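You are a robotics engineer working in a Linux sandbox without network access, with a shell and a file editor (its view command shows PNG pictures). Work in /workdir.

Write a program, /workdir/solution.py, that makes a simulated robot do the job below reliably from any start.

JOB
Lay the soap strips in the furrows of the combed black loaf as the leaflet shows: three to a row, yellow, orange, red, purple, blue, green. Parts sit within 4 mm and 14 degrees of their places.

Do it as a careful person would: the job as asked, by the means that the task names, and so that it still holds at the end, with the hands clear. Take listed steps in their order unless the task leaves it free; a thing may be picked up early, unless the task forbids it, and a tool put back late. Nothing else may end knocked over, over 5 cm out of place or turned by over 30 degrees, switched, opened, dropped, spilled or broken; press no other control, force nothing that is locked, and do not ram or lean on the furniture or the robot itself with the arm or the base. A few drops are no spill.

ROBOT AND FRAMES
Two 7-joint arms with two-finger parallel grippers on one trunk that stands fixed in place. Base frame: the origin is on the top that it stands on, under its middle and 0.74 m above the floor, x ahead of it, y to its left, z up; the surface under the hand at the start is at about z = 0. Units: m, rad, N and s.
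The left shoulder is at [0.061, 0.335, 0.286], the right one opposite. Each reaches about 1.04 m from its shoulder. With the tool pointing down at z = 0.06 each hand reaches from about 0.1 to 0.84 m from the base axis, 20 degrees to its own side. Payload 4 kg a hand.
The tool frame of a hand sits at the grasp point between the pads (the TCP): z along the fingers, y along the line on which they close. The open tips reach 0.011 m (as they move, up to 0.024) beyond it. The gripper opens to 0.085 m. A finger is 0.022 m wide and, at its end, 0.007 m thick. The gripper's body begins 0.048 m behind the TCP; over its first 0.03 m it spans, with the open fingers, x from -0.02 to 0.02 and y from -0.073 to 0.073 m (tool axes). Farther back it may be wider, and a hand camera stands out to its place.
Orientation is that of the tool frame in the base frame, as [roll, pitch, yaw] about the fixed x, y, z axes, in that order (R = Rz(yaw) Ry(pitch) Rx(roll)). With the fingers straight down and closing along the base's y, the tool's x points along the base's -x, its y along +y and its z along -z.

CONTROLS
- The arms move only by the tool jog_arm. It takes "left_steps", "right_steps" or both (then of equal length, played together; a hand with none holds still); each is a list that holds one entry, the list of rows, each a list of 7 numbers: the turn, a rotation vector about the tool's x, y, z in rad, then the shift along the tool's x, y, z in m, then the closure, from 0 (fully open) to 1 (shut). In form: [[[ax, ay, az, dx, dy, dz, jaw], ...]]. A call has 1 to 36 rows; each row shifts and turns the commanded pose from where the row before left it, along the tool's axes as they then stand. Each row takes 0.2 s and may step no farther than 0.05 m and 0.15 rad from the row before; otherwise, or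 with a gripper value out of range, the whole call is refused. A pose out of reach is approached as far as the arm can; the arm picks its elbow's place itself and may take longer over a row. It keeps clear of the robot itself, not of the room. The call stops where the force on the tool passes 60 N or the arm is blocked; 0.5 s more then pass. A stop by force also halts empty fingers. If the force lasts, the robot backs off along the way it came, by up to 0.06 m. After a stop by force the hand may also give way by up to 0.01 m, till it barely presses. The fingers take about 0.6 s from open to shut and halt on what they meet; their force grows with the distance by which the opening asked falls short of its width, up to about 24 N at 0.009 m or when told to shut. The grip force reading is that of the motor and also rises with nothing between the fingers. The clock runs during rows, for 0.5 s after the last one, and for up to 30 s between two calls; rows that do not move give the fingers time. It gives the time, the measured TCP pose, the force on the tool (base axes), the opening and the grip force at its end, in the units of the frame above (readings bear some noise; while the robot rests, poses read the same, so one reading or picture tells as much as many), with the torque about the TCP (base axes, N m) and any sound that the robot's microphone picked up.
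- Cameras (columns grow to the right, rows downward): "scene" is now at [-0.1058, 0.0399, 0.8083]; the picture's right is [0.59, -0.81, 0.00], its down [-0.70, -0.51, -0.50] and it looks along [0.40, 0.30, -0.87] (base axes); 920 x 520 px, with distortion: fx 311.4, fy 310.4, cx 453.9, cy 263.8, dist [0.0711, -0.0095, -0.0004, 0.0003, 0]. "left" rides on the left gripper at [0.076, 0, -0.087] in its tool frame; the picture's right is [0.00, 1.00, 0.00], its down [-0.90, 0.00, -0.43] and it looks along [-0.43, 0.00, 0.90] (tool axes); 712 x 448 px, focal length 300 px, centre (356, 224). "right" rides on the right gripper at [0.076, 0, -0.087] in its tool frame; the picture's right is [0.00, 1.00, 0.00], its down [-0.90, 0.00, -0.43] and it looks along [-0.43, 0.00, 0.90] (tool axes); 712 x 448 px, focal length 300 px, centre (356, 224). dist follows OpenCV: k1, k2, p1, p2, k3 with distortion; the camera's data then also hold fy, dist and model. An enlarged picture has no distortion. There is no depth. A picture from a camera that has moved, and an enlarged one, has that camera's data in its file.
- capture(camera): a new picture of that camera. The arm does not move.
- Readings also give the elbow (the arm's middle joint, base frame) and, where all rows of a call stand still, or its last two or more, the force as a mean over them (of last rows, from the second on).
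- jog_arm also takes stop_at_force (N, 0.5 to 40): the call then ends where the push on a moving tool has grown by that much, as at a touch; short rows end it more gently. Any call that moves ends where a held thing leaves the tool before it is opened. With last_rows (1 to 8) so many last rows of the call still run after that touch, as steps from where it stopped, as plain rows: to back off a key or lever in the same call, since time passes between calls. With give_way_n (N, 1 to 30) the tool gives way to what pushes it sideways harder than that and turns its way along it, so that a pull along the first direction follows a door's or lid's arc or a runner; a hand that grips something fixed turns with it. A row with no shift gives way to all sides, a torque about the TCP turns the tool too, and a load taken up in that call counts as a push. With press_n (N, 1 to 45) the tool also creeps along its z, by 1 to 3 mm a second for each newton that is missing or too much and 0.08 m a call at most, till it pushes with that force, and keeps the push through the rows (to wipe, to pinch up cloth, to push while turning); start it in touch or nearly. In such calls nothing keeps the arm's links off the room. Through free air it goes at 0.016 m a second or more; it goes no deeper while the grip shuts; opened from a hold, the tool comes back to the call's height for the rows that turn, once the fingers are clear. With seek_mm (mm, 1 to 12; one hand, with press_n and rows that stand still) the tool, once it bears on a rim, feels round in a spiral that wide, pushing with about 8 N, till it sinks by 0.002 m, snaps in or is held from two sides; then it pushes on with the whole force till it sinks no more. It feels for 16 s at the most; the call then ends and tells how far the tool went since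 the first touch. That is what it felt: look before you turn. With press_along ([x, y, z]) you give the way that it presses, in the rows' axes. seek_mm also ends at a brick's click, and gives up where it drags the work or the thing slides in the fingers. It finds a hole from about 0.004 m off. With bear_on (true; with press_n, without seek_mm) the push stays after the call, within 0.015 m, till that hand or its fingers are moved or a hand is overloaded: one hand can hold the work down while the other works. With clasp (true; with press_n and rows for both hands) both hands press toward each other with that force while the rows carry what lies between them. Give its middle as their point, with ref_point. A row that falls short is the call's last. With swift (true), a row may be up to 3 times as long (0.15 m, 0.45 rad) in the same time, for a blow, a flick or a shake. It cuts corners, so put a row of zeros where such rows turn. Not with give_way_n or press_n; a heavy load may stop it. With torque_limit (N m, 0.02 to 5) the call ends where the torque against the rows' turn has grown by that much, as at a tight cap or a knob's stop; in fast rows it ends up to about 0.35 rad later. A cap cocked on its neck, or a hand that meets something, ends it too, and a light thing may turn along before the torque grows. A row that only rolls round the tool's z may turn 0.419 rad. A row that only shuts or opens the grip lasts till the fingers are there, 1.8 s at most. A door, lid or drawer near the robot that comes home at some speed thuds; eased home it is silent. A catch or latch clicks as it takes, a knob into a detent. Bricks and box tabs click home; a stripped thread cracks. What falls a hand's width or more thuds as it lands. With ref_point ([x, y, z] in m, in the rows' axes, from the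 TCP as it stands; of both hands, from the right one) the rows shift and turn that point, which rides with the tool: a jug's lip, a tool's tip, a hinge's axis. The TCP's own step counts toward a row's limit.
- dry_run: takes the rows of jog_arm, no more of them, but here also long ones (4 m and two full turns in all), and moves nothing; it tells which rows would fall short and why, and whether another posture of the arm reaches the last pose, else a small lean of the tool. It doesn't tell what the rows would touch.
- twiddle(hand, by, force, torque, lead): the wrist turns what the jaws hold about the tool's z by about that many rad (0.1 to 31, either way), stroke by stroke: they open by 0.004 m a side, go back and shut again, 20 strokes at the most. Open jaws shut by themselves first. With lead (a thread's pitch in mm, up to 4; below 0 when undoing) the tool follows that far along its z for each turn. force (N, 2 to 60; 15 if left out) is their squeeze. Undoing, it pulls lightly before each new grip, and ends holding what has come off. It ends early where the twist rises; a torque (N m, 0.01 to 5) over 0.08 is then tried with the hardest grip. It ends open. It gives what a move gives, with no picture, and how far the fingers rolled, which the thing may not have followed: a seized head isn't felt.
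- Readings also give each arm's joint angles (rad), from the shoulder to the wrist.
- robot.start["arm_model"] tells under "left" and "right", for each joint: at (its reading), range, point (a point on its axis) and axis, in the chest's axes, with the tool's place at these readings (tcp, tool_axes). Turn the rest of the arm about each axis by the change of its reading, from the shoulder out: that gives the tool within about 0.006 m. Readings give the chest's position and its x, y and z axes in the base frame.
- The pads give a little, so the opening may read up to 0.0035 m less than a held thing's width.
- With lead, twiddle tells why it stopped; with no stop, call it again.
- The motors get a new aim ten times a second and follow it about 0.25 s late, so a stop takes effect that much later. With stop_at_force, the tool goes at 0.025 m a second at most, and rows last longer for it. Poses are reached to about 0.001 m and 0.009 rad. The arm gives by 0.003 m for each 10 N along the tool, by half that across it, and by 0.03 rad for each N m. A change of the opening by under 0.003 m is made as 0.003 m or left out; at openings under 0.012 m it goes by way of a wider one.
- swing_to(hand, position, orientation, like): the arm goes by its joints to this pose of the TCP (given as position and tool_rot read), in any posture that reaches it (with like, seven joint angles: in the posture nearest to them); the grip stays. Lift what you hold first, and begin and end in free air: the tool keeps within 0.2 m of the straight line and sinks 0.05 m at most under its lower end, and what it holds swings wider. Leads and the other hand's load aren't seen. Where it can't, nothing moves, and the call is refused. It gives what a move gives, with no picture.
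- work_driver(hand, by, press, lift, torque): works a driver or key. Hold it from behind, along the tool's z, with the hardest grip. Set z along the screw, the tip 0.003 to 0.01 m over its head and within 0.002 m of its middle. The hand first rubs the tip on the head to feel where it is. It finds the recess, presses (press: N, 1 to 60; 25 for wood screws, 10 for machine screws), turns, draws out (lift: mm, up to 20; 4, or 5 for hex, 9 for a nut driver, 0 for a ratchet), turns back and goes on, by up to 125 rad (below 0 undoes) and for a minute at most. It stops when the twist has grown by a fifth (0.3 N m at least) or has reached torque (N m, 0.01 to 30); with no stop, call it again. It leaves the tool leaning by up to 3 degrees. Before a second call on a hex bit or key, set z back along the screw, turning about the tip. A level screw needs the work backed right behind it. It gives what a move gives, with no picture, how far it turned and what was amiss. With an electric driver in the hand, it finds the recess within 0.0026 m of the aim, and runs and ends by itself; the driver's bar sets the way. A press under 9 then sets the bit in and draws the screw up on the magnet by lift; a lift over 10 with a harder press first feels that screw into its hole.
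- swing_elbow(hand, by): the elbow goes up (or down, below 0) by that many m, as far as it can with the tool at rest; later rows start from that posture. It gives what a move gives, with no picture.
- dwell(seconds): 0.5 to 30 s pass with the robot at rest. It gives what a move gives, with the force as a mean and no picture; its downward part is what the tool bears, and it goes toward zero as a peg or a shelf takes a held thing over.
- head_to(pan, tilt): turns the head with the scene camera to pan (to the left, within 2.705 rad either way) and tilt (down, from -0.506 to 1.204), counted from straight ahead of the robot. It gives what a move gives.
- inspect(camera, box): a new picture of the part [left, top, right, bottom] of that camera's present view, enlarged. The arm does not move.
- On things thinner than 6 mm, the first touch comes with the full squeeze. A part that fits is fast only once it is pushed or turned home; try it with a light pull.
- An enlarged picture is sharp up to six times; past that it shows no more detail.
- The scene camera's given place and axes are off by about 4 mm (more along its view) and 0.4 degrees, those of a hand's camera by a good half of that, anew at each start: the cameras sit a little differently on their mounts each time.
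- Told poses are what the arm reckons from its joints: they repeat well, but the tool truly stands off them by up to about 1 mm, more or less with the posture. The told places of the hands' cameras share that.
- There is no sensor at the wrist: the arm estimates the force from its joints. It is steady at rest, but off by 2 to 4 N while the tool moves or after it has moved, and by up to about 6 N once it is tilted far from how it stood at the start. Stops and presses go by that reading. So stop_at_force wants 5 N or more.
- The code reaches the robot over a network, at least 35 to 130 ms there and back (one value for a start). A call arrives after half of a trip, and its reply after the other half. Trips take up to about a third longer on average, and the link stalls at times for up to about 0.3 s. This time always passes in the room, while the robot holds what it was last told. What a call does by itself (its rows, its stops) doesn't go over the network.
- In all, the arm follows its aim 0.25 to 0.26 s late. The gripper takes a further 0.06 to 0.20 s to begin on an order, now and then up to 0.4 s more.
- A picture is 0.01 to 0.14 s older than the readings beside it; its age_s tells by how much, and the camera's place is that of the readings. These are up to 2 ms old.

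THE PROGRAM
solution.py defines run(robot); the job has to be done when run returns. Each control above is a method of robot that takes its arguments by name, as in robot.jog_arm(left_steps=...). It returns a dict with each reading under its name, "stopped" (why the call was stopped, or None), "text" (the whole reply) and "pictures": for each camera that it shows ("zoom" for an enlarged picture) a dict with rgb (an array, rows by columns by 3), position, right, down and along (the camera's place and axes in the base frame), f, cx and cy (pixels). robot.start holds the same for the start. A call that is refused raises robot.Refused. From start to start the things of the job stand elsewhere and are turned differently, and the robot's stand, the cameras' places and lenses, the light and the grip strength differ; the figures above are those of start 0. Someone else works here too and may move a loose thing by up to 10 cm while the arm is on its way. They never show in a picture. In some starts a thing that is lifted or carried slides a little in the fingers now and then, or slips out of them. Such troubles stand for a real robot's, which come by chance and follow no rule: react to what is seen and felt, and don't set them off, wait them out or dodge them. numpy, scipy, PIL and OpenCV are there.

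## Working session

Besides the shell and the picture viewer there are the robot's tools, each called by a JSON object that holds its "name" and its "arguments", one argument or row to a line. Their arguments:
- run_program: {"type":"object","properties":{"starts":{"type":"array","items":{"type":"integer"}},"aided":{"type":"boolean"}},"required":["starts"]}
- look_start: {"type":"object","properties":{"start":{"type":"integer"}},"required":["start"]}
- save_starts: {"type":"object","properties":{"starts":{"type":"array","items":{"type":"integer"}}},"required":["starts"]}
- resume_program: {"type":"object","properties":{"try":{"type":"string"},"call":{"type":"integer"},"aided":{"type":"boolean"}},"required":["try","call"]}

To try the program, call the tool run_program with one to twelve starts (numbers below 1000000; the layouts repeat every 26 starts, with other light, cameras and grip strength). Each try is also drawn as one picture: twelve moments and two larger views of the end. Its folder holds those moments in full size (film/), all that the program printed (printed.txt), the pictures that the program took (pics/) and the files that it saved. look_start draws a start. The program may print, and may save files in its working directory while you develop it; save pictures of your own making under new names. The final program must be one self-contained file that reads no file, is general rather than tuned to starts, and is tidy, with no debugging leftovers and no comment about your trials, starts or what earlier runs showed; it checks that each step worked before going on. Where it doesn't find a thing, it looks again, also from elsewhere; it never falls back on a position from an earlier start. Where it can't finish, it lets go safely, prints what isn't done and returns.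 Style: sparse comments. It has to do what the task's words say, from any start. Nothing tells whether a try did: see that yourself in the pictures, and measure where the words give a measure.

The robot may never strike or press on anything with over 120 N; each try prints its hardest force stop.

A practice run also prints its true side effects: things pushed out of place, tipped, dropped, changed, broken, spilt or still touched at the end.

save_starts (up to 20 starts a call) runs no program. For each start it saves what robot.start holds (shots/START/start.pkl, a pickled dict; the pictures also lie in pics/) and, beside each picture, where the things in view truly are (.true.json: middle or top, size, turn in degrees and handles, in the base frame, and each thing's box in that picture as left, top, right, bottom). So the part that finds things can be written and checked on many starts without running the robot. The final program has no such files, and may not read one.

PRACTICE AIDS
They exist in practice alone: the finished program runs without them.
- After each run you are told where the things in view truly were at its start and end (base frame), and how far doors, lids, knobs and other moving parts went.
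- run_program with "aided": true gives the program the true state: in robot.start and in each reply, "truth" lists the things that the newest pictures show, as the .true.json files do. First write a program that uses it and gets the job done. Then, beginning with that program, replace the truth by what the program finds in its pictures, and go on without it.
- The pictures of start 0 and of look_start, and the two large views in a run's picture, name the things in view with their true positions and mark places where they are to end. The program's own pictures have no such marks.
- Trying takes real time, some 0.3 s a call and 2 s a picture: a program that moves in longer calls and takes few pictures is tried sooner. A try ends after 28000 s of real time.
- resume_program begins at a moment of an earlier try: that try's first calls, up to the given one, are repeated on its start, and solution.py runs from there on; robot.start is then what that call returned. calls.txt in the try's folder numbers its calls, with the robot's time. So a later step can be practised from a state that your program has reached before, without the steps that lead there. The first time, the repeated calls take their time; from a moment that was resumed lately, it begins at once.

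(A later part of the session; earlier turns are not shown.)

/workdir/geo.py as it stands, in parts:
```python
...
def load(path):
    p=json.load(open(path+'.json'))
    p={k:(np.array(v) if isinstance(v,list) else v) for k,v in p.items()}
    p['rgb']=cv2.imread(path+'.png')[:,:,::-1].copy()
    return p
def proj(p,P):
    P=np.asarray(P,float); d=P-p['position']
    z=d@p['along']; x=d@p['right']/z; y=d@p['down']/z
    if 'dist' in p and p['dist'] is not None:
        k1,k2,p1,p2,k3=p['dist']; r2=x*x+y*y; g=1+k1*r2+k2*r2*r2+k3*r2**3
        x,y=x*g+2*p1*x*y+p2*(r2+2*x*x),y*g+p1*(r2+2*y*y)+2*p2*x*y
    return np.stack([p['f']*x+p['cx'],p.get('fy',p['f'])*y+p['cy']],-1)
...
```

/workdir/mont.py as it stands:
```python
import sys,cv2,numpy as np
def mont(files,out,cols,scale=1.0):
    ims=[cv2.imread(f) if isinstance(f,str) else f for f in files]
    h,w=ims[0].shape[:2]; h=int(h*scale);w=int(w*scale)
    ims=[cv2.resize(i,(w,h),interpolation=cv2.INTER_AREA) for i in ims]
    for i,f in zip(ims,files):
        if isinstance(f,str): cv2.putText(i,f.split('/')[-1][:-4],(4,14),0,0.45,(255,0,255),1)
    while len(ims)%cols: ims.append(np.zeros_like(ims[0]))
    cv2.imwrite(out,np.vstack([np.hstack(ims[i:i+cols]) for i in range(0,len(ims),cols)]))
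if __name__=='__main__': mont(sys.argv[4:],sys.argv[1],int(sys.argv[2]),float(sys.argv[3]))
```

```bash
cd /workdir; cut -c1-200 runs/012_start8/printed.txt | grep -v '^\.\.\.'
```

```text
slab box base [0.414, -0.584, 0.041] [0.234, 0.192, 0.082] -90.0 0 [0.0, 0.082]
clamp bar [0.274, -0.584, 0.005] [0.234, 0.022, 0.01] -90.0 0 [0.0, 0.01]
clamp bar [0.221, -0.584, 0.005] [0.234, 0.022, 0.01] -90.0 0 [0.0, 0.01]
slab box leaflet [0.63, -0.584, 0.133] [0.42, 0.193, 0.265] -90.0 0 [0.0, 0.265]
long wall [0.389, -0.417, 0.031] [0.195, 0.012, 0.05] 0.0 0 [0.006, 0.056]
thumb nut [0.234, -0.414, 0.006] [0.026, 0.026, 0.012] 90.0 0 [0.0, 0.012]
short wall [0.389, -0.374, 0.031] [0.153, 0.012, 0.05] 0.0 0 [0.006, 0.056]
thumb nut [0.234, -0.354, 0.006] [0.026, 0.026, 0.012] 90.0 0 [0.0, 0.012]
blue divider [0.389, -0.334, 0.031] [0.196, 0.003, 0.049] 0.0 0 [0.006, 0.055]
orange divider [0.389, -0.299, 0.031] [0.154, 0.003, 0.049] 0.0 0 [0.006, 0.055]
combed loaf [0.389, 0.081, 0.053] [0.308, 0.104, 0.095] -90.0 0 [0.006, 0.101]
rainbow leaflet [0.63, 0.081, 0.213] [0.42, 0.193, 0.265] -90.0 0 [0.08, 0.345]
wire cradle [0.389, 0.083, 0.057] [0.37, 0.118, 0.114] -90.0 0 [0.0, 0.114]
green guest soap [0.122, 0.593, 0.013] [0.038, 0.038, 0.025] 90.0 0 [0.0, 0.025]
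gift tray [0.276, 0.613, 0.012] [0.35, 0.2, 0.024] -90.0 0 [0.0, 0.024]
gift leaflet [0.513, 0.641, 0.133] [0.42, 0.193, 0.265] -90.0 0 [0.0, 0.265]
lip balm stick [0.122, 0.655, 0.032] [0.018, 0.018, 0.064] -90.0 0 [0.0, 0.064]
orange guest soap [0.049, 0.655, 0.013] [0.038, 0.038, 0.025] 90.0 0 [0.0, 0.025]
face cloth [0.285, 0.687, 0.028] None None None None
yellow guest soap [0.122, 0.717, 0.013] [0.038, 0.038, 0.025] 90.0 0 [0.0, 0.025]
bath oil vial [0.049, 0.717, 0.034] [0.025, 0.025, 0.068] -90.0 0 [0.0, 0.068]
```

```bash
cd /workdir
cat > ov.py <<'E'
from geo import *
from mont import mont
import itertools
def box(im,p,lo,hi,col,T=lambda P:P,sc=1):
    C=np.array(list(itertools.product(*zip(lo,hi))))
    for i in range(8):
        for b in (1,2,4):
            if not i&b:
                P=T(np.linspace(C[i],C[i|b],20)); ok=(P-p['position'])@p['along']>0.02
                uv=proj(p,P[ok])*sc
                if len(uv)>1: cv2.polylines(im,[(uv*16).astype(np.int32)],False,col,1,cv2.LINE_AA,4)
if __name__=='__main__':
    o=np.array([.3888,.0805,0])
    B=[((-.06,-.161,0),(.06,.161,.102)),((-.06,-.186,.066),(.06,.186,.074)),((-.035,-.186,.095),(.035,.186,.116)),
       ((.136,-.22,.068),(.34,.22,.08)),((.14,.205,0),(.34,.22,.07)),((.14,-.22,0),(.34,-.205,.07)),
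       ((-.077,-.383,0),(.077,-.377,.055)),((-.06,-.5,0),(.06,-.368,.02))]
    ims=[]
    for f in ['009_start2/pics/024_left','009_start2/pics/038_right','007_start2/pics/015_right','009_start2/pics/033_right','009_start2/pics/045_right','009_start2/pics/048_right']:
        p=load('runs/'+f); im=cv2.resize(p['rgb'][:,:,::-1],None,fx=1.3,fy=1.3,interpolation=cv2.INTER_CUBIC)
        for lo,hi in B: box(im,p,lo,hi,(0,255,0),lambda P:P+o,1.3)
        box(im,p,(-.05,-.05,0),(.05,.05,.05),(255,255,0),sc=1.3);box(im,p,(-.06,-.03,0.05),(.06,.03,.15),(255,0,255),sc=1.3)
        ims.append(im[:400])
    mont(ims,'v/m.png',2)
E
python ov.py
```

```text
(no output)
```

View /workdir/v/m.png

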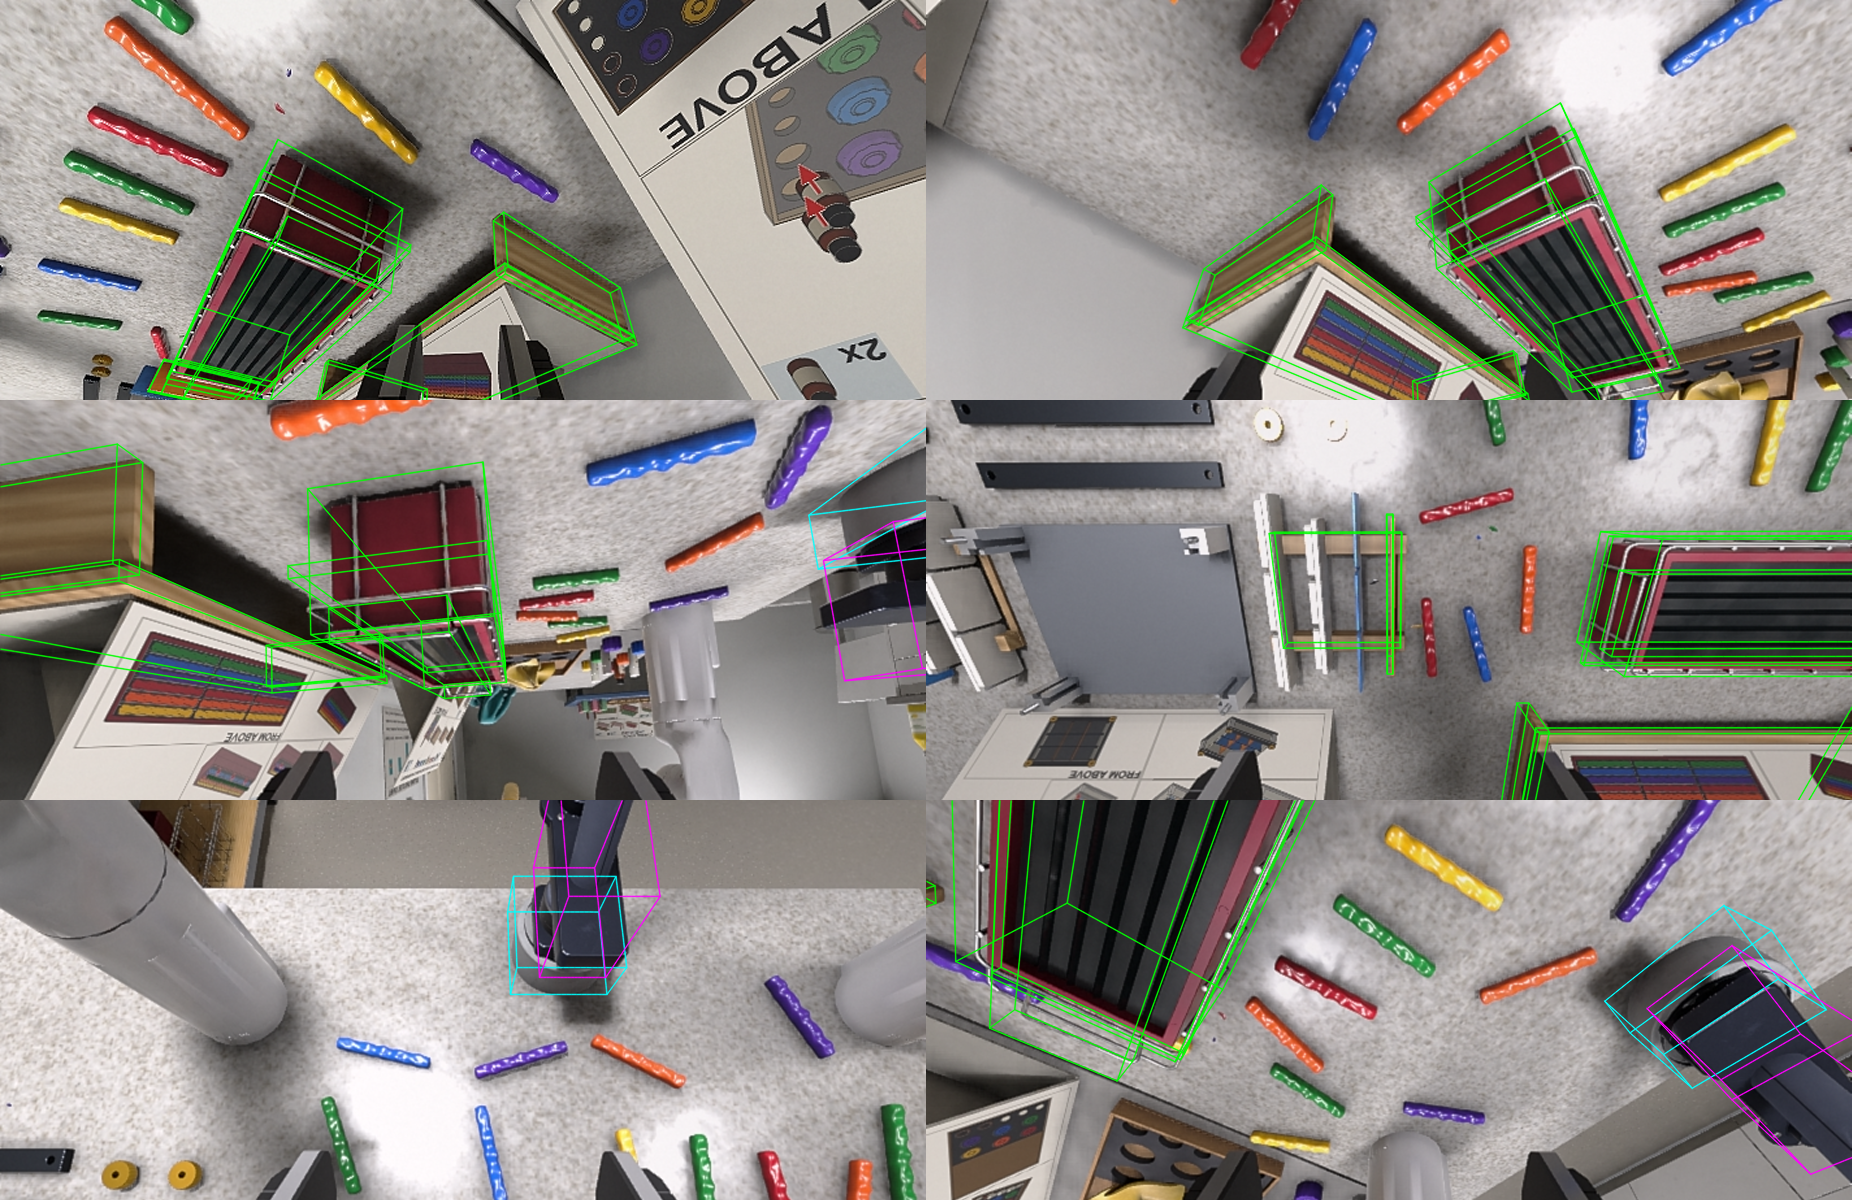

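```bash
cd /workdir; ls; cat geo.py; cat mv.py; cat kin.py
```

```text
geo.py
kin.py
lay.py
meas.py
mont.py
mould.pkl
mv.py
ov.py
pics
runs
shots
solution.py
start0
v
import numpy as np, cv2, json, pickle
def load(path):
    p=json.load(open(path+'.json'))
    p={k:(np.array(v) if isinstance(v,list) else v) for k,v in p.items()}
    p['rgb']=cv2.imread(path+'.png')[:,:,::-1].copy()
    return p
def proj(p,P):
    P=np.asarray(P,float); d=P-p['position']
    z=d@p['along']; x=d@p['right']/z; y=d@p['down']/z
    if 'dist' in p and p['dist'] is not None:
        k1,k2,p1,p2,k3=p['dist']; r2=x*x+y*y; g=1+k1*r2+k2*r2*r2+k3*r2**3
        x,y=x*g+2*p1*x*y+p2*(r2+2*x*x),y*g+p1*(r2+2*y*y)+2*p2*x*y
    return np.stack([p['f']*x+p['cx'],p.get('fy',p['f'])*y+p['cy']],-1)
def ray(p,uv):
    uv=np.asarray(uv,float)
    x=(uv[...,0]-p['cx'])/p['f']; y=(uv[...,1]-p['cy'])/p.get('fy',p['f'])
    if 'dist' in p:
        n=cv2.undistortPoints(np.stack([x,y],-1).reshape(-1,1,2),np.eye(3),np.array(p['dist'],float)).reshape(uv.shape); x,y=n[...,0],n[...,1]
    return x[...,None]*p['right']+y[...,None]*p['down']+p['along']
def onz(p,uv,z):
    d=ray(p,uv); return p['position']+d*((z-p['position'][2])/d[...,2])[...,None]
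def ortho(p,x0,x1,y0,y1,z,res):
    xs=np.arange(x1,x0,-res); ys=np.arange(y1,y0,-res)
    X,Y=np.meshgrid(xs,ys,indexing='ij'); P=np.stack([X,Y,np.full_like(X,z)],-1)
    uv=proj(p,P).astype(np.float32)
    return cv2.remap(p['rgb'],uv[...,0],uv[...,1],cv2.INTER_LINEAR)
def tri(ps,uvs):
    A=np.zeros((3,3));b=np.zeros(3)
    for p,uv in zip(ps,uvs):
        d=ray(p,uv);d/=np.linalg.norm(d);M=np.eye(3)-np.outer(d,d);A+=M;b+=M@p['position']
    X=np.linalg.solve(A,b)
    return X,[proj(p,X)-uv for p,uv in zip(ps,uvs)]
import numpy as np
from scipy.spatial.transform import Rotation as Rot
R0=np.diag([-1.,1.,-1.])
def down(yaw=0,pitch=0,roll=0):
    return Rot.from_euler('z',yaw).as_matrix()@Rot.from_euler('y',pitch).as_matrix()@Rot.from_euler('x',roll).as_matrix()@R0
class A:
    def __init__(s,robot):
        s.r=robot; s.last=robot.start; s.jaw={h:1-robot.start[h+'_grip_width']/0.0853 for h in('left','right')}; s.v=False
        s.jaw={h:float(np.clip(j,0,1)) for h,j in s.jaw.items()}
        s.cmd={h:s.pose(h) for h in s.jaw}
    def pose(s,h):
        return np.array(s.last[h+'_position']),Rot.from_euler('xyz',s.last[h+'_tool_rot']).as_matrix()
    def rows(s,h,p,R,jaw,step=0.04):
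        p0,Ra=s.cmd[h]
        rv=Rot.from_matrix(Ra.T@R).as_rotvec()
        n=max(1,int(np.ceil(max(np.linalg.norm(p-p0)/step,np.linalg.norm(rv)/0.14))))
        out=[];Rc=Ra
        for i in range(n):
            out.append([*map(float,rv/n),*map(float,Rc.T@(p-p0)/n),jaw]); Rc=Rc@Rot.from_rotvec(rv/n).as_matrix()
        return out
    def go(s,h,p=None,R=None,jaw=None,step=0.04,hold=0,v=False,**k):
        if jaw is not None: s.jaw[h]=jaw
        p=s.cmd[h][0] if p is None else np.array(p,float)
        R=s.cmd[h][1] if R is None else R
        rows=s.rows(h,p,R,s.jaw[h],step)+[[0,0,0,0,0,0,s.jaw[h]]]*hold
        for i in range(0,len(rows),36):
            s.last=s.r.jog_arm(**{h+'_steps':[rows[i:i+36]]},**k)
        q,Q=s.pose(h)
        s.cmd[h]=(q,Q) if s.last['stopped'] or 'out of reach' in s.last['text'] else (p,R)
        if v or s.last['stopped'] or np.linalg.norm(q-p)>0.002: s.show(h,p,R)
        return s.last
    def show(s,h,p=None,R=None):
        if p is None: p,R=s.cmd[h]
        q,Q=s.pose(h)
        print(h[0],np.round(p,4),'err',np.round((q-p)*1000,1),np.round(Rot.from_matrix(Q@R.T).as_rotvec()*1000).astype(int),'w',s.last[h+'_grip_width'],'F',s.last[h+'_ft_force'],s.last[h+'_finger_force'],s.last['stopped'] or '',[l[:200] for l in s.last['text'].split('\n') if 'short' in l or 'sound' in l] or '')
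import numpy as np
from scipy.spatial.transform import Rotation as Rot
class Chain:
    def __init__(s,model,start):
        o=np.array(start['chest position']); C=np.array(start['chest axes']).T
        s.at=np.array(model['at']); s.lim=np.array(model['range'])
        s.pt=np.array(model['point'])@C.T+o; ax=np.array(model['axis'])@C.T; s.ax=ax/np.linalg.norm(ax,axis=1)[:,None]
        s.tcp=C@model['tcp']+o; s.R=Rot.from_matrix(C@np.array(model['tool_axes']).T).as_matrix()
        s.K=np.array([np.cross(np.eye(3),a) for a in s.ax]); s.K2=s.K@s.K
    def fk(s,q):
        q=np.atleast_2d(q); n=len(q); R=np.tile(np.eye(3),(n,1,1)); t=np.zeros((n,3)); P=[];A=[]
        for j in range(7):
            p=R@s.pt[j]+t; P.append(p); A.append(R@s.ax[j])
            d=(q[:,j]-s.at[j])[:,None,None]
            R=R@(np.eye(3)+np.sin(d)*s.K[j]+(1-np.cos(d))*s.K2[j]); t=p-R@s.pt[j]
        return R@s.tcp+t,R@s.R,np.stack(P,1),np.stack(A,1)
    def ik(s,p,R,q,it=25):
        q=np.array(q,float); free=[0,1,3,4,5,6]
        for _ in range(it):
            x,Q,P,A=s.fk(q)
            e=np.c_[p-x,0.3*Rot.from_matrix(R@Q.transpose(0,2,1)).as_rotvec()]
            J=np.concatenate([np.cross(A,x[:,None]-P),0.3*A],2)[:,free]
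            d=np.linalg.solve(J@J.transpose(0,2,1)+1e-5*np.eye(6),J@e[...,None])[...,0]
            q[:,free]+=d*np.minimum(1,0.5/(np.abs(d).max(1,keepdims=True)+1e-9))
        return (q+np.pi)%(2*np.pi)-np.pi,np.linalg.norm(e,axis=1)
```

```bash
cd /workdir; cat meas.py; cat lay.py; cat ov.py; cat solution.py; ls runs runs/012* v
```

```text
from geo import *
from scipy.optimize import least_squares
from scipy.ndimage import map_coordinates
from scipy.spatial.transform import Rotation as Rot
D='runs/005_start2/pics/'
names=['003','007','010','014','017','020','024','027','030','037','041','034']
ps=[load(D+n+'_left') for n in names]
def cam(p,c):
    B=np.stack([p['right'],p['down'],p['along']],1)
    q=dict(p); q['position']=p['position']+B@c[:3]; B=B@Rot.from_rotvec(c[3:6]).as_matrix()
    q['right'],q['down'],q['along']=B.T; q['f']=p['f']*(1+c[6]); q['cx']=p['cx']-0.5;q['cy']=p['cy']-0.5
    return q
def edges(m):
    cx,cy,yaw,z,Lo,Wo,Li,Wi,zf,pit,hw=m
    E=[]
    t=np.linspace(-.93,.93,40);t2=np.linspace(-.8,.8,14)
    for s in (-1,1):
        E.append(('o',np.c_[np.full(40,s*Wo/2),t*Li/2,np.full(40,z)],(s,0)))
        E.append(('o',np.c_[t2*Wi/2,np.full(14,s*Lo/2),np.full(14,z)],(0,s)))
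        E.append(('i',np.c_[np.full(40,s*Wi/2),t*Li/2,np.full(40,z)],(-s,0)))
        E.append(('i',np.c_[t2*Wi/2,np.full(14,s*Li/2),np.full(14,z)],(0,-s)))
        for k in range(-2,3):
            E.append(('r',np.c_[np.full(40,k*pit+s*hw),t*Li/2*.9,np.full(40,zf)],(-s,0)))
    R=Rot.from_euler('z',yaw).as_matrix()
    return [(k,P@R.T+[cx,cy,0],R@np.r_[n,0]) for k,P,n in E]
x=np.r_[0.3875,0.078,0,0.098,0.314,0.105,0.302,0.092,0.088,0.0152,0.0023,np.zeros(7)]
for it,w in enumerate([4,3,2.5,2,2,2]):
    obs=[]
    for vi,p in enumerate(ps):
        q=cam(p,x[11:]); im=p['rgb'].astype(float)
        red=im[...,0]-im[...,1]; lum=im.sum(2)/3
        for ei,(k,P,n) in enumerate(edges(x[:11])):
            view=(q['position']-P)@n
            uv=proj(q,P); tang=proj(q,P+1e-3*np.cross([0,0,1],n))-uv; nn=np.c_[-tang[:,1],tang[:,0]]; nn/=np.linalg.norm(nn,axis=1)[:,None]
            nn*=np.sign(((proj(q,P+1e-3*n)-uv)*nn).sum(1))[:,None]
            ch=red if k=='o' else im[...,0] if k=='i' else lum
            s=np.arange(-w,w+.01,.1)
            S=uv[:,None]+s[None,:,None]*nn[:,None]
            f=lambda S:map_coordinates(ch,[S[...,1],S[...,0]],order=1)
            g=f(S-.7*nn[:,None])-f(S+.7*nn[:,None])
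            j=g.argmax(1); gm=g.max(1)
            ok=(gm>(20 if k!='r' else 12))&(j>0)&(j<len(s)-1)&(uv[:,0]>5)&(uv[:,0]<707)&(uv[:,1]>5)&(uv[:,1]<255)
            if k=='o': ok&=view<0
            if k=='r': ok&=np.abs(view)<0.5*(q['position'][2]-0.09)
            if ok.any(): obs.append((vi,ei,ok,S[np.arange(len(j)),j][ok],nn[ok],k))
    def res(x,parts=False):
        E=edges(x[:11]); qs=[cam(p,x[11:]) for p in ps]
        r=[((proj(qs[vi],E[ei][1][ok])-o)*nn).sum(1) for vi,ei,ok,o,nn,k in obs]
        return r if parts else np.concatenate(r+[[x[-1]*3000]])
    x=least_squares(res,x,loss='soft_l1',f_scale=.3,x_scale=1e-3).x
    r=res(x); print(np.round(x*1000,2),len(r),np.median(abs(r)))
from geo import *
import pickle
def find(p):
    res=0.002
    im=ortho(p,0.1,0.7,-0.5,0.9,0.0996,res).astype(np.float32)+4
    R,G,B=im[...,0],im[...,1],im[...,2]
    red=np.clip(((R-G)/R-0.25)/0.25,0,1)*(B>G*0.9)
    dark=((im.max(2)<90)&(red<0.3)&(im.max(2)>5)).astype(np.float32)
    best=None
    for yaw in np.radians(np.arange(-10,10.1,1)):
        X,Y=np.meshgrid(np.arange(45,-46,-1)*res,np.arange(90,-91,-1)*res,indexing='ij')
        u=X*np.cos(yaw)+Y*np.sin(yaw);v=-X*np.sin(yaw)+Y*np.cos(yaw)
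        box=lambda a,b:((abs(u)<a)&(abs(v)<b)).astype(np.float32)
        ring=box(.052,.154)-box(.0445,.148); inn=box(.04,.143); out=box(.058,.16)-box(.053,.155)
        sc=cv2.filter2D(red.astype(np.float32),-1,ring/ring.sum()-inn/inn.sum()-.5*out/out.sum())+cv2.filter2D(dark,-1,inn/inn.sum())
        i,j=np.unravel_index(sc.argmax(),sc.shape)
        if best is None or sc[i,j]>best[0]: best=(sc[i,j],0.7-i*res,0.9-j*res,yaw)
    return best
out={}
ims=[]
for s in range(26):
    p=load(f'shots/{s}/pics/000_scene'); b=find(p)
    l=load(f'shots/{s}/pics/000_left'); bl=find(l)
    print(s,np.round(b,3),np.round(bl,3))
    out[s]=bl[1:] if bl[0]>1.0 else b[1:]
pickle.dump(out,open('mould.pkl','wb'))
W=np.full((900,1100,3),255,np.uint8)
px=lambda x,y:(int(550-y*1000*1.2),int(330-x*1000*1.2))
cv2.rectangle(W,px(.052,.154),px(-.052,-.154),(0,0,200),2)
for s in range(26):
    T=json.load(open(f'shots/{s}/pics/000_scene.true.json'))['things']
    for t in T:
        c=np.array(t['centre'][:2])-out[s][:2]; a=np.radians(t['yaw']); d=.0475*np.array([np.cos(a),np.sin(a)])
        cv2.line(W,px(*(c-d)),px(*(c+d)),(120,120,120),1)
        db=min(np.hypot(t['centre'][0]-.06,t['centre'][1]-.33),np.hypot(t['centre'][0]-.06,t['centre'][1]+.33))
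        dm=np.hypot(*t['centre'][:2])
        dd=np.hypot(max(abs(c[0])-.052,0),max(abs(c[1])-.154,0))
        if dd<0.065 or db<0.15 or dm<0.13:
            print(s,t['name'][:6],t['centre'][:2],t['yaw'],'rel',np.round(c,3),'mould',round(dd,3),'base',round(db,3),'mast',round(dm,3))
        if dd<0.065: cv2.line(W,px(*(c-d)),px(*(c+d)),(255,0,0),2);cv2.putText(W,str(s),px(*c),0,.5,(0,0,255),1)
cv2.imwrite('v/m.png',W)
from geo import *
from mont import mont
import itertools
def box(im,p,lo,hi,col,T=lambda P:P,sc=1):
    C=np.array(list(itertools.product(*zip(lo,hi))))
    for i in range(8):
        for b in (1,2,4):
            if not i&b:
                P=T(np.linspace(C[i],C[i|b],20)); ok=(P-p['position'])@p['along']>0.02
                uv=proj(p,P[ok])*sc
                if len(uv)>1: cv2.polylines(im,[(uv*16).astype(np.int32)],False,col,1,cv2.LINE_AA,4)
if __name__=='__main__':
    o=np.array([.3888,.0805,0])
    B=[((-.06,-.161,0),(.06,.161,.102)),((-.06,-.186,.066),(.06,.186,.074)),((-.035,-.186,.095),(.035,.186,.116)),
       ((.136,-.22,.068),(.34,.22,.08)),((.14,.205,0),(.34,.22,.07)),((.14,-.22,0),(.34,-.205,.07)),
       ((-.077,-.383,0),(.077,-.377,.055)),((-.06,-.5,0),(.06,-.368,.02))]
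    ims=[]
    for f in ['009_start2/pics/024_left','009_start2/pics/038_right','007_start2/pics/015_right','009_start2/pics/033_right','009_start2/pics/045_right','009_start2/pics/048_right']:
        p=load('runs/'+f); im=cv2.resize(p['rgb'][:,:,::-1],None,fx=1.3,fy=1.3,interpolation=cv2.INTER_CUBIC)
        for lo,hi in B: box(im,p,lo,hi,(0,255,0),lambda P:P+o,1.3)
        box(im,p,(-.05,-.05,0),(.05,.05,.05),(255,255,0),sc=1.3);box(im,p,(-.06,-.03,0.05),(.06,.03,.15),(255,0,255),sc=1.3)
        ims.append(im[:400])
    mont(ims,'v/m.png',2)
import numpy as np
from scipy.spatial.transform import Rotation as Rot
R0=np.diag([-1.,1.,-1.])
def down(yaw=0,pitch=0,roll=0):
    return Rot.from_euler('z',yaw).as_matrix()@Rot.from_euler('y',pitch).as_matrix()@Rot.from_euler('x',roll).as_matrix()@R0
class A:
    def __init__(s,robot):
        s.r=robot; s.last=robot.start; s.jaw={h:1-robot.start[h+'_grip_width']/0.0853 for h in('left','right')}; s.v=False
        s.jaw={h:float(np.clip(j,0,1)) for h,j in s.jaw.items()}
        s.cmd={h:s.pose(h) for h in s.jaw}
    def pose(s,h):
        return np.array(s.last[h+'_position']),Rot.from_euler('xyz',s.last[h+'_tool_rot']).as_matrix()
    def rows(s,h,p,R,jaw,step=0.04):
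        p0,Ra=s.cmd[h]
        rv=Rot.from_matrix(Ra.T@R).as_rotvec()
        n=max(1,int(np.ceil(max(np.linalg.norm(p-p0)/step,np.linalg.norm(rv)/0.14))))
        out=[];Rc=Ra
        for i in range(n):
            out.append([*map(float,rv/n),*map(float,Rc.T@(p-p0)/n),jaw]); Rc=Rc@Rot.from_rotvec(rv/n).as_matrix()
        return out
    def go(s,h,p=None,R=None,jaw=None,step=0.04,hold=0,v=False,**k):
        if jaw is not None: s.jaw[h]=jaw
        p=s.cmd[h][0] if p is None else np.array(p,float)
        R=s.cmd[h][1] if R is None else R
        rows=s.rows(h,p,R,s.jaw[h],step)+[[0,0,0,0,0,0,s.jaw[h]]]*hold
        for i in range(0,len(rows),36):
            s.last=s.r.jog_arm(**{h+'_steps':[rows[i:i+36]]},**k)
        q,Q=s.pose(h)
        s.cmd[h]=(q,Q) if s.last['stopped'] or 'out of reach' in s.last['text'] else (p,R)
        if v or s.last['stopped'] or np.linalg.norm(q-p)>0.002: s.show(h,p,R)
        return s.last
    def show(s,h,p=None,R=None):
        if p is None: p,R=s.cmd[h]
        q,Q=s.pose(h)
        print(h[0],np.round(p,4),'err',np.round((q-p)*1000,1),np.round(Rot.from_matrix(Q@R.T).as_rotvec()*1000).astype(int),'w',s.last[h+'_grip_width'],'F',s.last[h+'_ft_force'],s.last[h+'_finger_force'],s.last['stopped'] or '',[l[:200] for l in s.last['text'].split('\n') if 'short' in l or 'sound' in l] or '')
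def run(robot):
    a=A(robot); seen={}
    def see(c):
        for t in robot.capture(camera=c)['truth']:
            seen[(t['name'],tuple(t.get('centre',t.get('top',[0]))))]=t
    robot.head_to(pan=0,tilt=-0.4); see('scene')
    a.go('right',[0.35,-0.55,0.3],down(-0.5)); see('right')
    for y in (0.2,0.45,0.7):
        a.go('left',[0.35,y,0.35],down(0.3)); see('left')
    a.go('left',[0.2,0.7,0.3],down(0.8)); see('left')
    a.go('left',[0.2,0.75,0.3],down(1.2,-0.5)); see('left')
    for p,R in (([0.35,-0.35,0.25],down(-0.3)),([0.25,-0.42,0.25],down(-0.6,0.3)),([0.35,-0.35,0.25],down(-0.8)),([0.38,-0.33,0.16],down(0)),([0.36,-0.25,0.16],down(-0.5,0,0.3))):
        a.go('right',p,R); see('right')
    for t in sorted(seen.values(),key=lambda t:t['centre'][1]):
        if 'strip' not in t['name']: print(t['name'],t['centre'],t.get('size'),t.get('yaw'),t.get('tilt'),t.get('foot_top_z'))
    print('.'*1500)
runs:
003_start2
004_start2
005_start2
006_start2
007_start2
008_start2
009_start2
010_start8
011_start8
012_start8

runs/012_start8:
calls.txt
film
film.png
pics
printed.txt
solution.py

v:
m.png
m2.png
o0.095.png
o0.1.png
o0.105.png
or0.png
or12.png
or24.png
sc0.png
sc12.png
sc18.png
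sc24.png
sc6.png
```

View /workdir/start0/pics/000_scene.png

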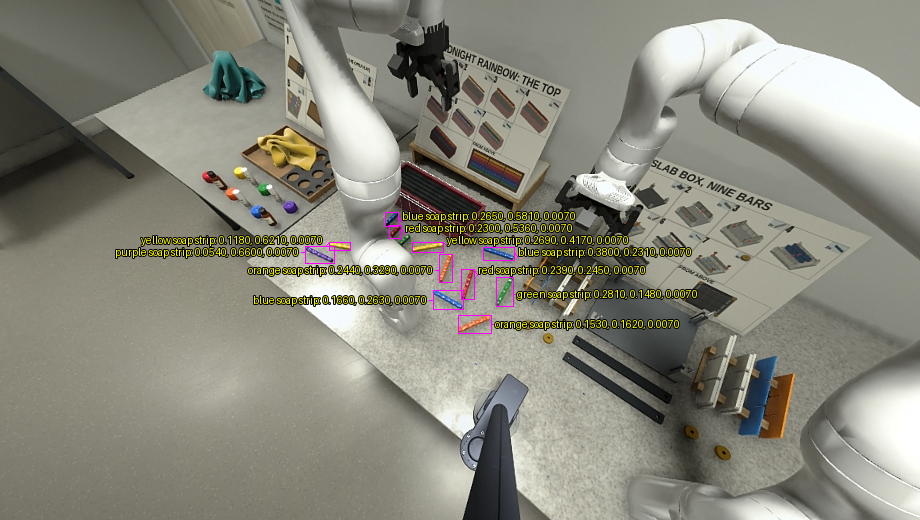

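View /workdir/runs/012_start8/film.png

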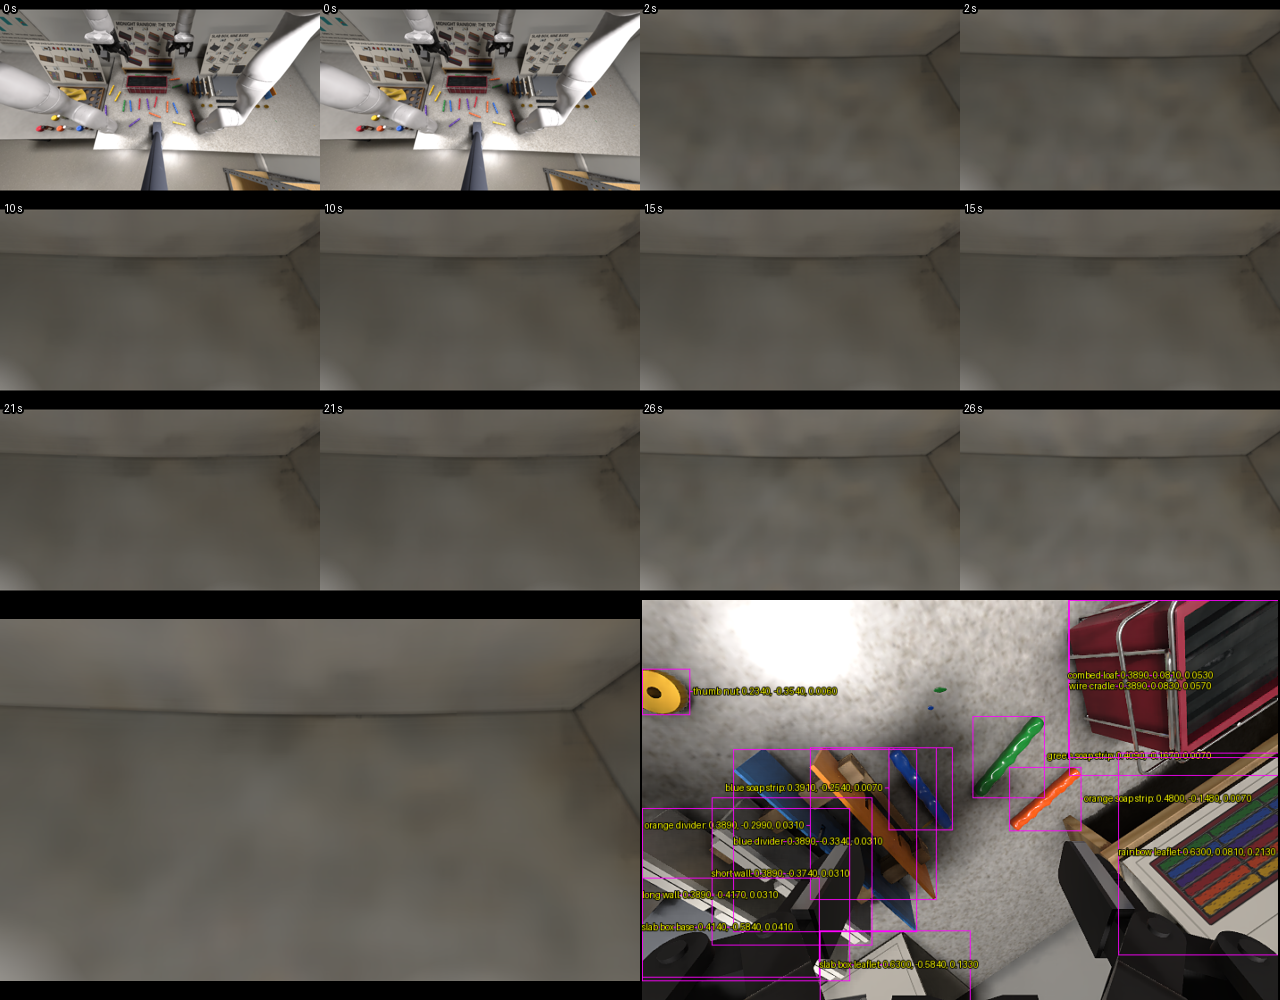

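```bash
cd /workdir; cat shots/8/pics/000_scene.true.json | head -c 2500; echo; python -c "
import pickle
s=pickle.load(open('shots/8/start.pkl','rb'))
print(s.keys()); print(s['arm_model']); print(s['text'])
"
```

```text
{"time_s": 0.0, "things": [{"name": "yellow soap strip", "centre": [0.088, -0.159, 0.007], "size": [0.095, 0.013, 0.015], "yaw": 77.0, "tilt": 0, "foot_top_z": [0.0, 0.015], "box": [496, 321, 534, 335]}, {"name": "yellow soap strip", "centre": [0.304, 0.32, 0.007], "size": [0.095, 0.013, 0.015], "yaw": -18.0, "tilt": 0, "foot_top_z": [0.0, 0.015], "box": [329, 235, 349, 265]}, {"name": "yellow soap strip", "centre": [0.361, 0.379, 0.007], "size": [0.095, 0.013, 0.015], "yaw": -13.0, "tilt": 0, "foot_top_z": [0.0, 0.015], "box": [312, 217, 329, 247]}, {"name": "orange soap strip", "centre": [0.15, 0.019, 0.007], "size": [0.095, 0.013, 0.015], "yaw": 69.0, "tilt": 0, "foot_top_z": [0.0, 0.015], "box": [428, 294, 462, 312]}, {"name": "orange soap strip", "centre": [0.22, -0.078, 0.007], "size": [0.095, 0.013, 0.015], "yaw": -3.0, "tilt": 0, "foot_top_z": [0.0, 0.015], "box": [478, 263, 484, 297]}, {"name": "orange soap strip", "centre": [0.48, -0.148, 0.007], "size": [0.095, 0.013, 0.015], "yaw": -79.0, "tilt": 0, "foot_top_z": [0.0, 0.015], "box": [486, 196, 518, 205]}, {"name": "red soap strip", "centre": [0.149, -0.265, 0.007], "size": [0.095, 0.013, 0.015], "yaw": -166.0, "tilt": 0, "foot_top_z": [0.0, 0.015], "box": [545, 288, 563, 324]}, {"name": "red soap strip", "centre": [0.24, 0.142, 0.007], "size": [0.095, 0.013, 0.015], "yaw": 1.0, "tilt": 0, "foot_top_z": [0.0, 0.015], "box": [397, 255, 404, 288]}, {"name": "red soap strip", "centre": [0.26, 0.014, 0.007], "size": [0.095, 0.013, 0.015], "yaw": -11.0, "tilt": 0, "foot_top_z": [0.0, 0.015], "box":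 [442, 250, 453, 282]}, {"name": "purple soap strip", "centre": [0.092, 0.165, 0.007], "size": [0.095, 0.013, 0.015], "yaw": 129.0, "tilt": 0, "foot_top_z": [0.0, 0.015], "box": [370, 312, 404, 338]}, {"name": "purple soap strip", "centre": [0.177, 0.388, 0.007], "size": [0.095, 0.013, 0.015], "yaw": 13.0, "tilt": 0, "foot_top_z": [0.0, 0.015], "box": [301, 275, 308, 305]}, {"name": "purple soap strip", "centre": [0.239, 0.075, 0.007], "size": [0.095, 0.013, 0.015], "yaw": 13.0, "tilt": 0, "foot_top_z": [0.0, 0.015], "box": [421, 256, 430, 289]}, {"name": "blue soap strip", "centre": [0.222, 0.209, 0.007], "size": [0.095, 0.013, 0.015], "yaw": 12.0, "tilt": 0, "foot_top_z": [0.0, 0.015], "box": [371, 261, 379, 294]}, {"name": "blue soap strip", "centre": [0.209, -0.139, 0.007], "size": [0.095, 0.013, 0.015], "yaw": 19.0, "tilt": 0, "foot_top_z": [0.0, 0.015], "box": [496, 267, 512, 300]}, {"name": "blue so
dict_keys(['stopped', 'text', 'clock', 'left_position', 'left_tool_rot', 'left_ft_force', 'left_moment', 'left_grip_width', 'left_finger_force', 'left_joint angles', 'left_elbow', 'right_position', 'right_tool_rot', 'right_ft_force', 'right_moment', 'right_grip_width', 'right_finger_force', 'right_joint angles', 'right_elbow', 'chest position', 'chest axes', 'head pan, tilt', 'pictures', 'arm_model'])
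{'left': {'at': [0.40544, -0.05463, -0.05288, 1.66836, -0.00279, 1.52804, 2.68397], 'range': [[-3.05433, 3.05433], [-2.19911, 2.19911], [-3.05433, 3.05433], [0.03491, 2.53073], [-3.05433, 3.05433], [-2.04204, 2.04204], [-3.05433, 3.05433]], 'point': [[0.06, 0.33, -0.1283], [0.0621, 0.3349, 0.0], [0.0541, 0.3453, 0.2101], [0.0407, 0.3441, 0.4202], [0.2247, 0.2463, 0.4112], [0.3195, 0.1993, 0.4066], [0.3194, 0.1992, 0.2392]], 'axis': [[0.0, 0.0, -1.0], [0.3945, 0.9189, 0.0], [-0.0501, 0.0215, 0.9985], [0.4424, 0.8968, 0.0029], [0.896, -0.4419, -0.043], [0.4423, 0.8969, 0.0], [-0.0002, 0.0001, -1.0]], 'slides': [False, False, False, False, False, False, False], 'tcp': [0.3194, 0.1992, 0.0971], 'tool_axes': [[-1.0, 0.0005, 0.0002], [0.0005, 1.0, 0.0001], [-0.0002, 0.0001, -1.0]]}, 'right': {'at': [0.08517, 0.38607, -0.60947, 1.47079, 0.2227, 1.35368, 2.43334], 'range': [[-3.05433, 3.05433], [-2.19911, 2.19911], [-3.05433, 3.05433], [0.03491, 2.53073], [-3.05433, 3.05433], [-2.04204, 2.04204], [-3.05433, 3.05433]], 'point': [[0.06, -0.33, -0.1283], [0.0605, -0.3354, 0.0], [0.1399, -0.335, 0.1949], [0.215, -0.3233, 0.3912], [0.3659, -0.186, 0.3478], [0.4444, -0.1186, 0.3251], [0.4444, -0.1184, 0.1576]], 'axis': [[0.0, 0.0, 1.0], [-0.0851, 0.9964, 0.0], [-0.3752, -0.0321, -0.9264], [-0.5981, 0.7719, 0.2155], [-0.7421, -0.635, 0.2148], [-0.6502, 0.7598, -0.0002], [-0.0006, -0.0003, 1.0]], 'slides': [False, False, False, False, False, False, False], 'tcp': [0.4445, -0.1184, 0.0156], 'tool_axes': [[-1.0, 0.0004, -0.0006], [0.0004, 1.0, 0.0003], [0.0006, 0.0003, -1.0]]}}
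clock: 0.0
left_position: [0.3195, 0.1992, 0.3829]
left_tool_rot: [3.142, 0.0, 3.141]
left_ft_force: [0.0, 0.0, 0.0]
left_moment: [0.0, 0.0, 0.0]
left_grip_width: 0.0853
left_finger_force: 0.0
left_joint angles: [0.405, -0.054, -0.052, 1.669, -0.003, 1.529, 2.684]
left_elbow: [0.0409, 0.3439, 0.7059]
right_position: [0.4446, -0.1183, 0.3013]
right_tool_rot: [3.141, 0.0, -3.142]
right_ft_force: [0.0, 0.0, 0.0]
right_moment: [0.0, 0.0, 0.0]
right_grip_width: 0.0853
right_finger_force: 0.0
right_joint angles: [0.086, 0.386, -0.609, 1.471, 0.223, 1.354, 2.433]
right_elbow: [0.2151, -0.3229, 0.6769]
chest position: [-0.0002, -0.0, 0.2859]
chest axes: [[1.0, 0.0, 0.0], [0.0, 1.0, 0.0], [0.0, 0.0, 1.0]]
head pan, tilt: [0.012, 1.143]
```

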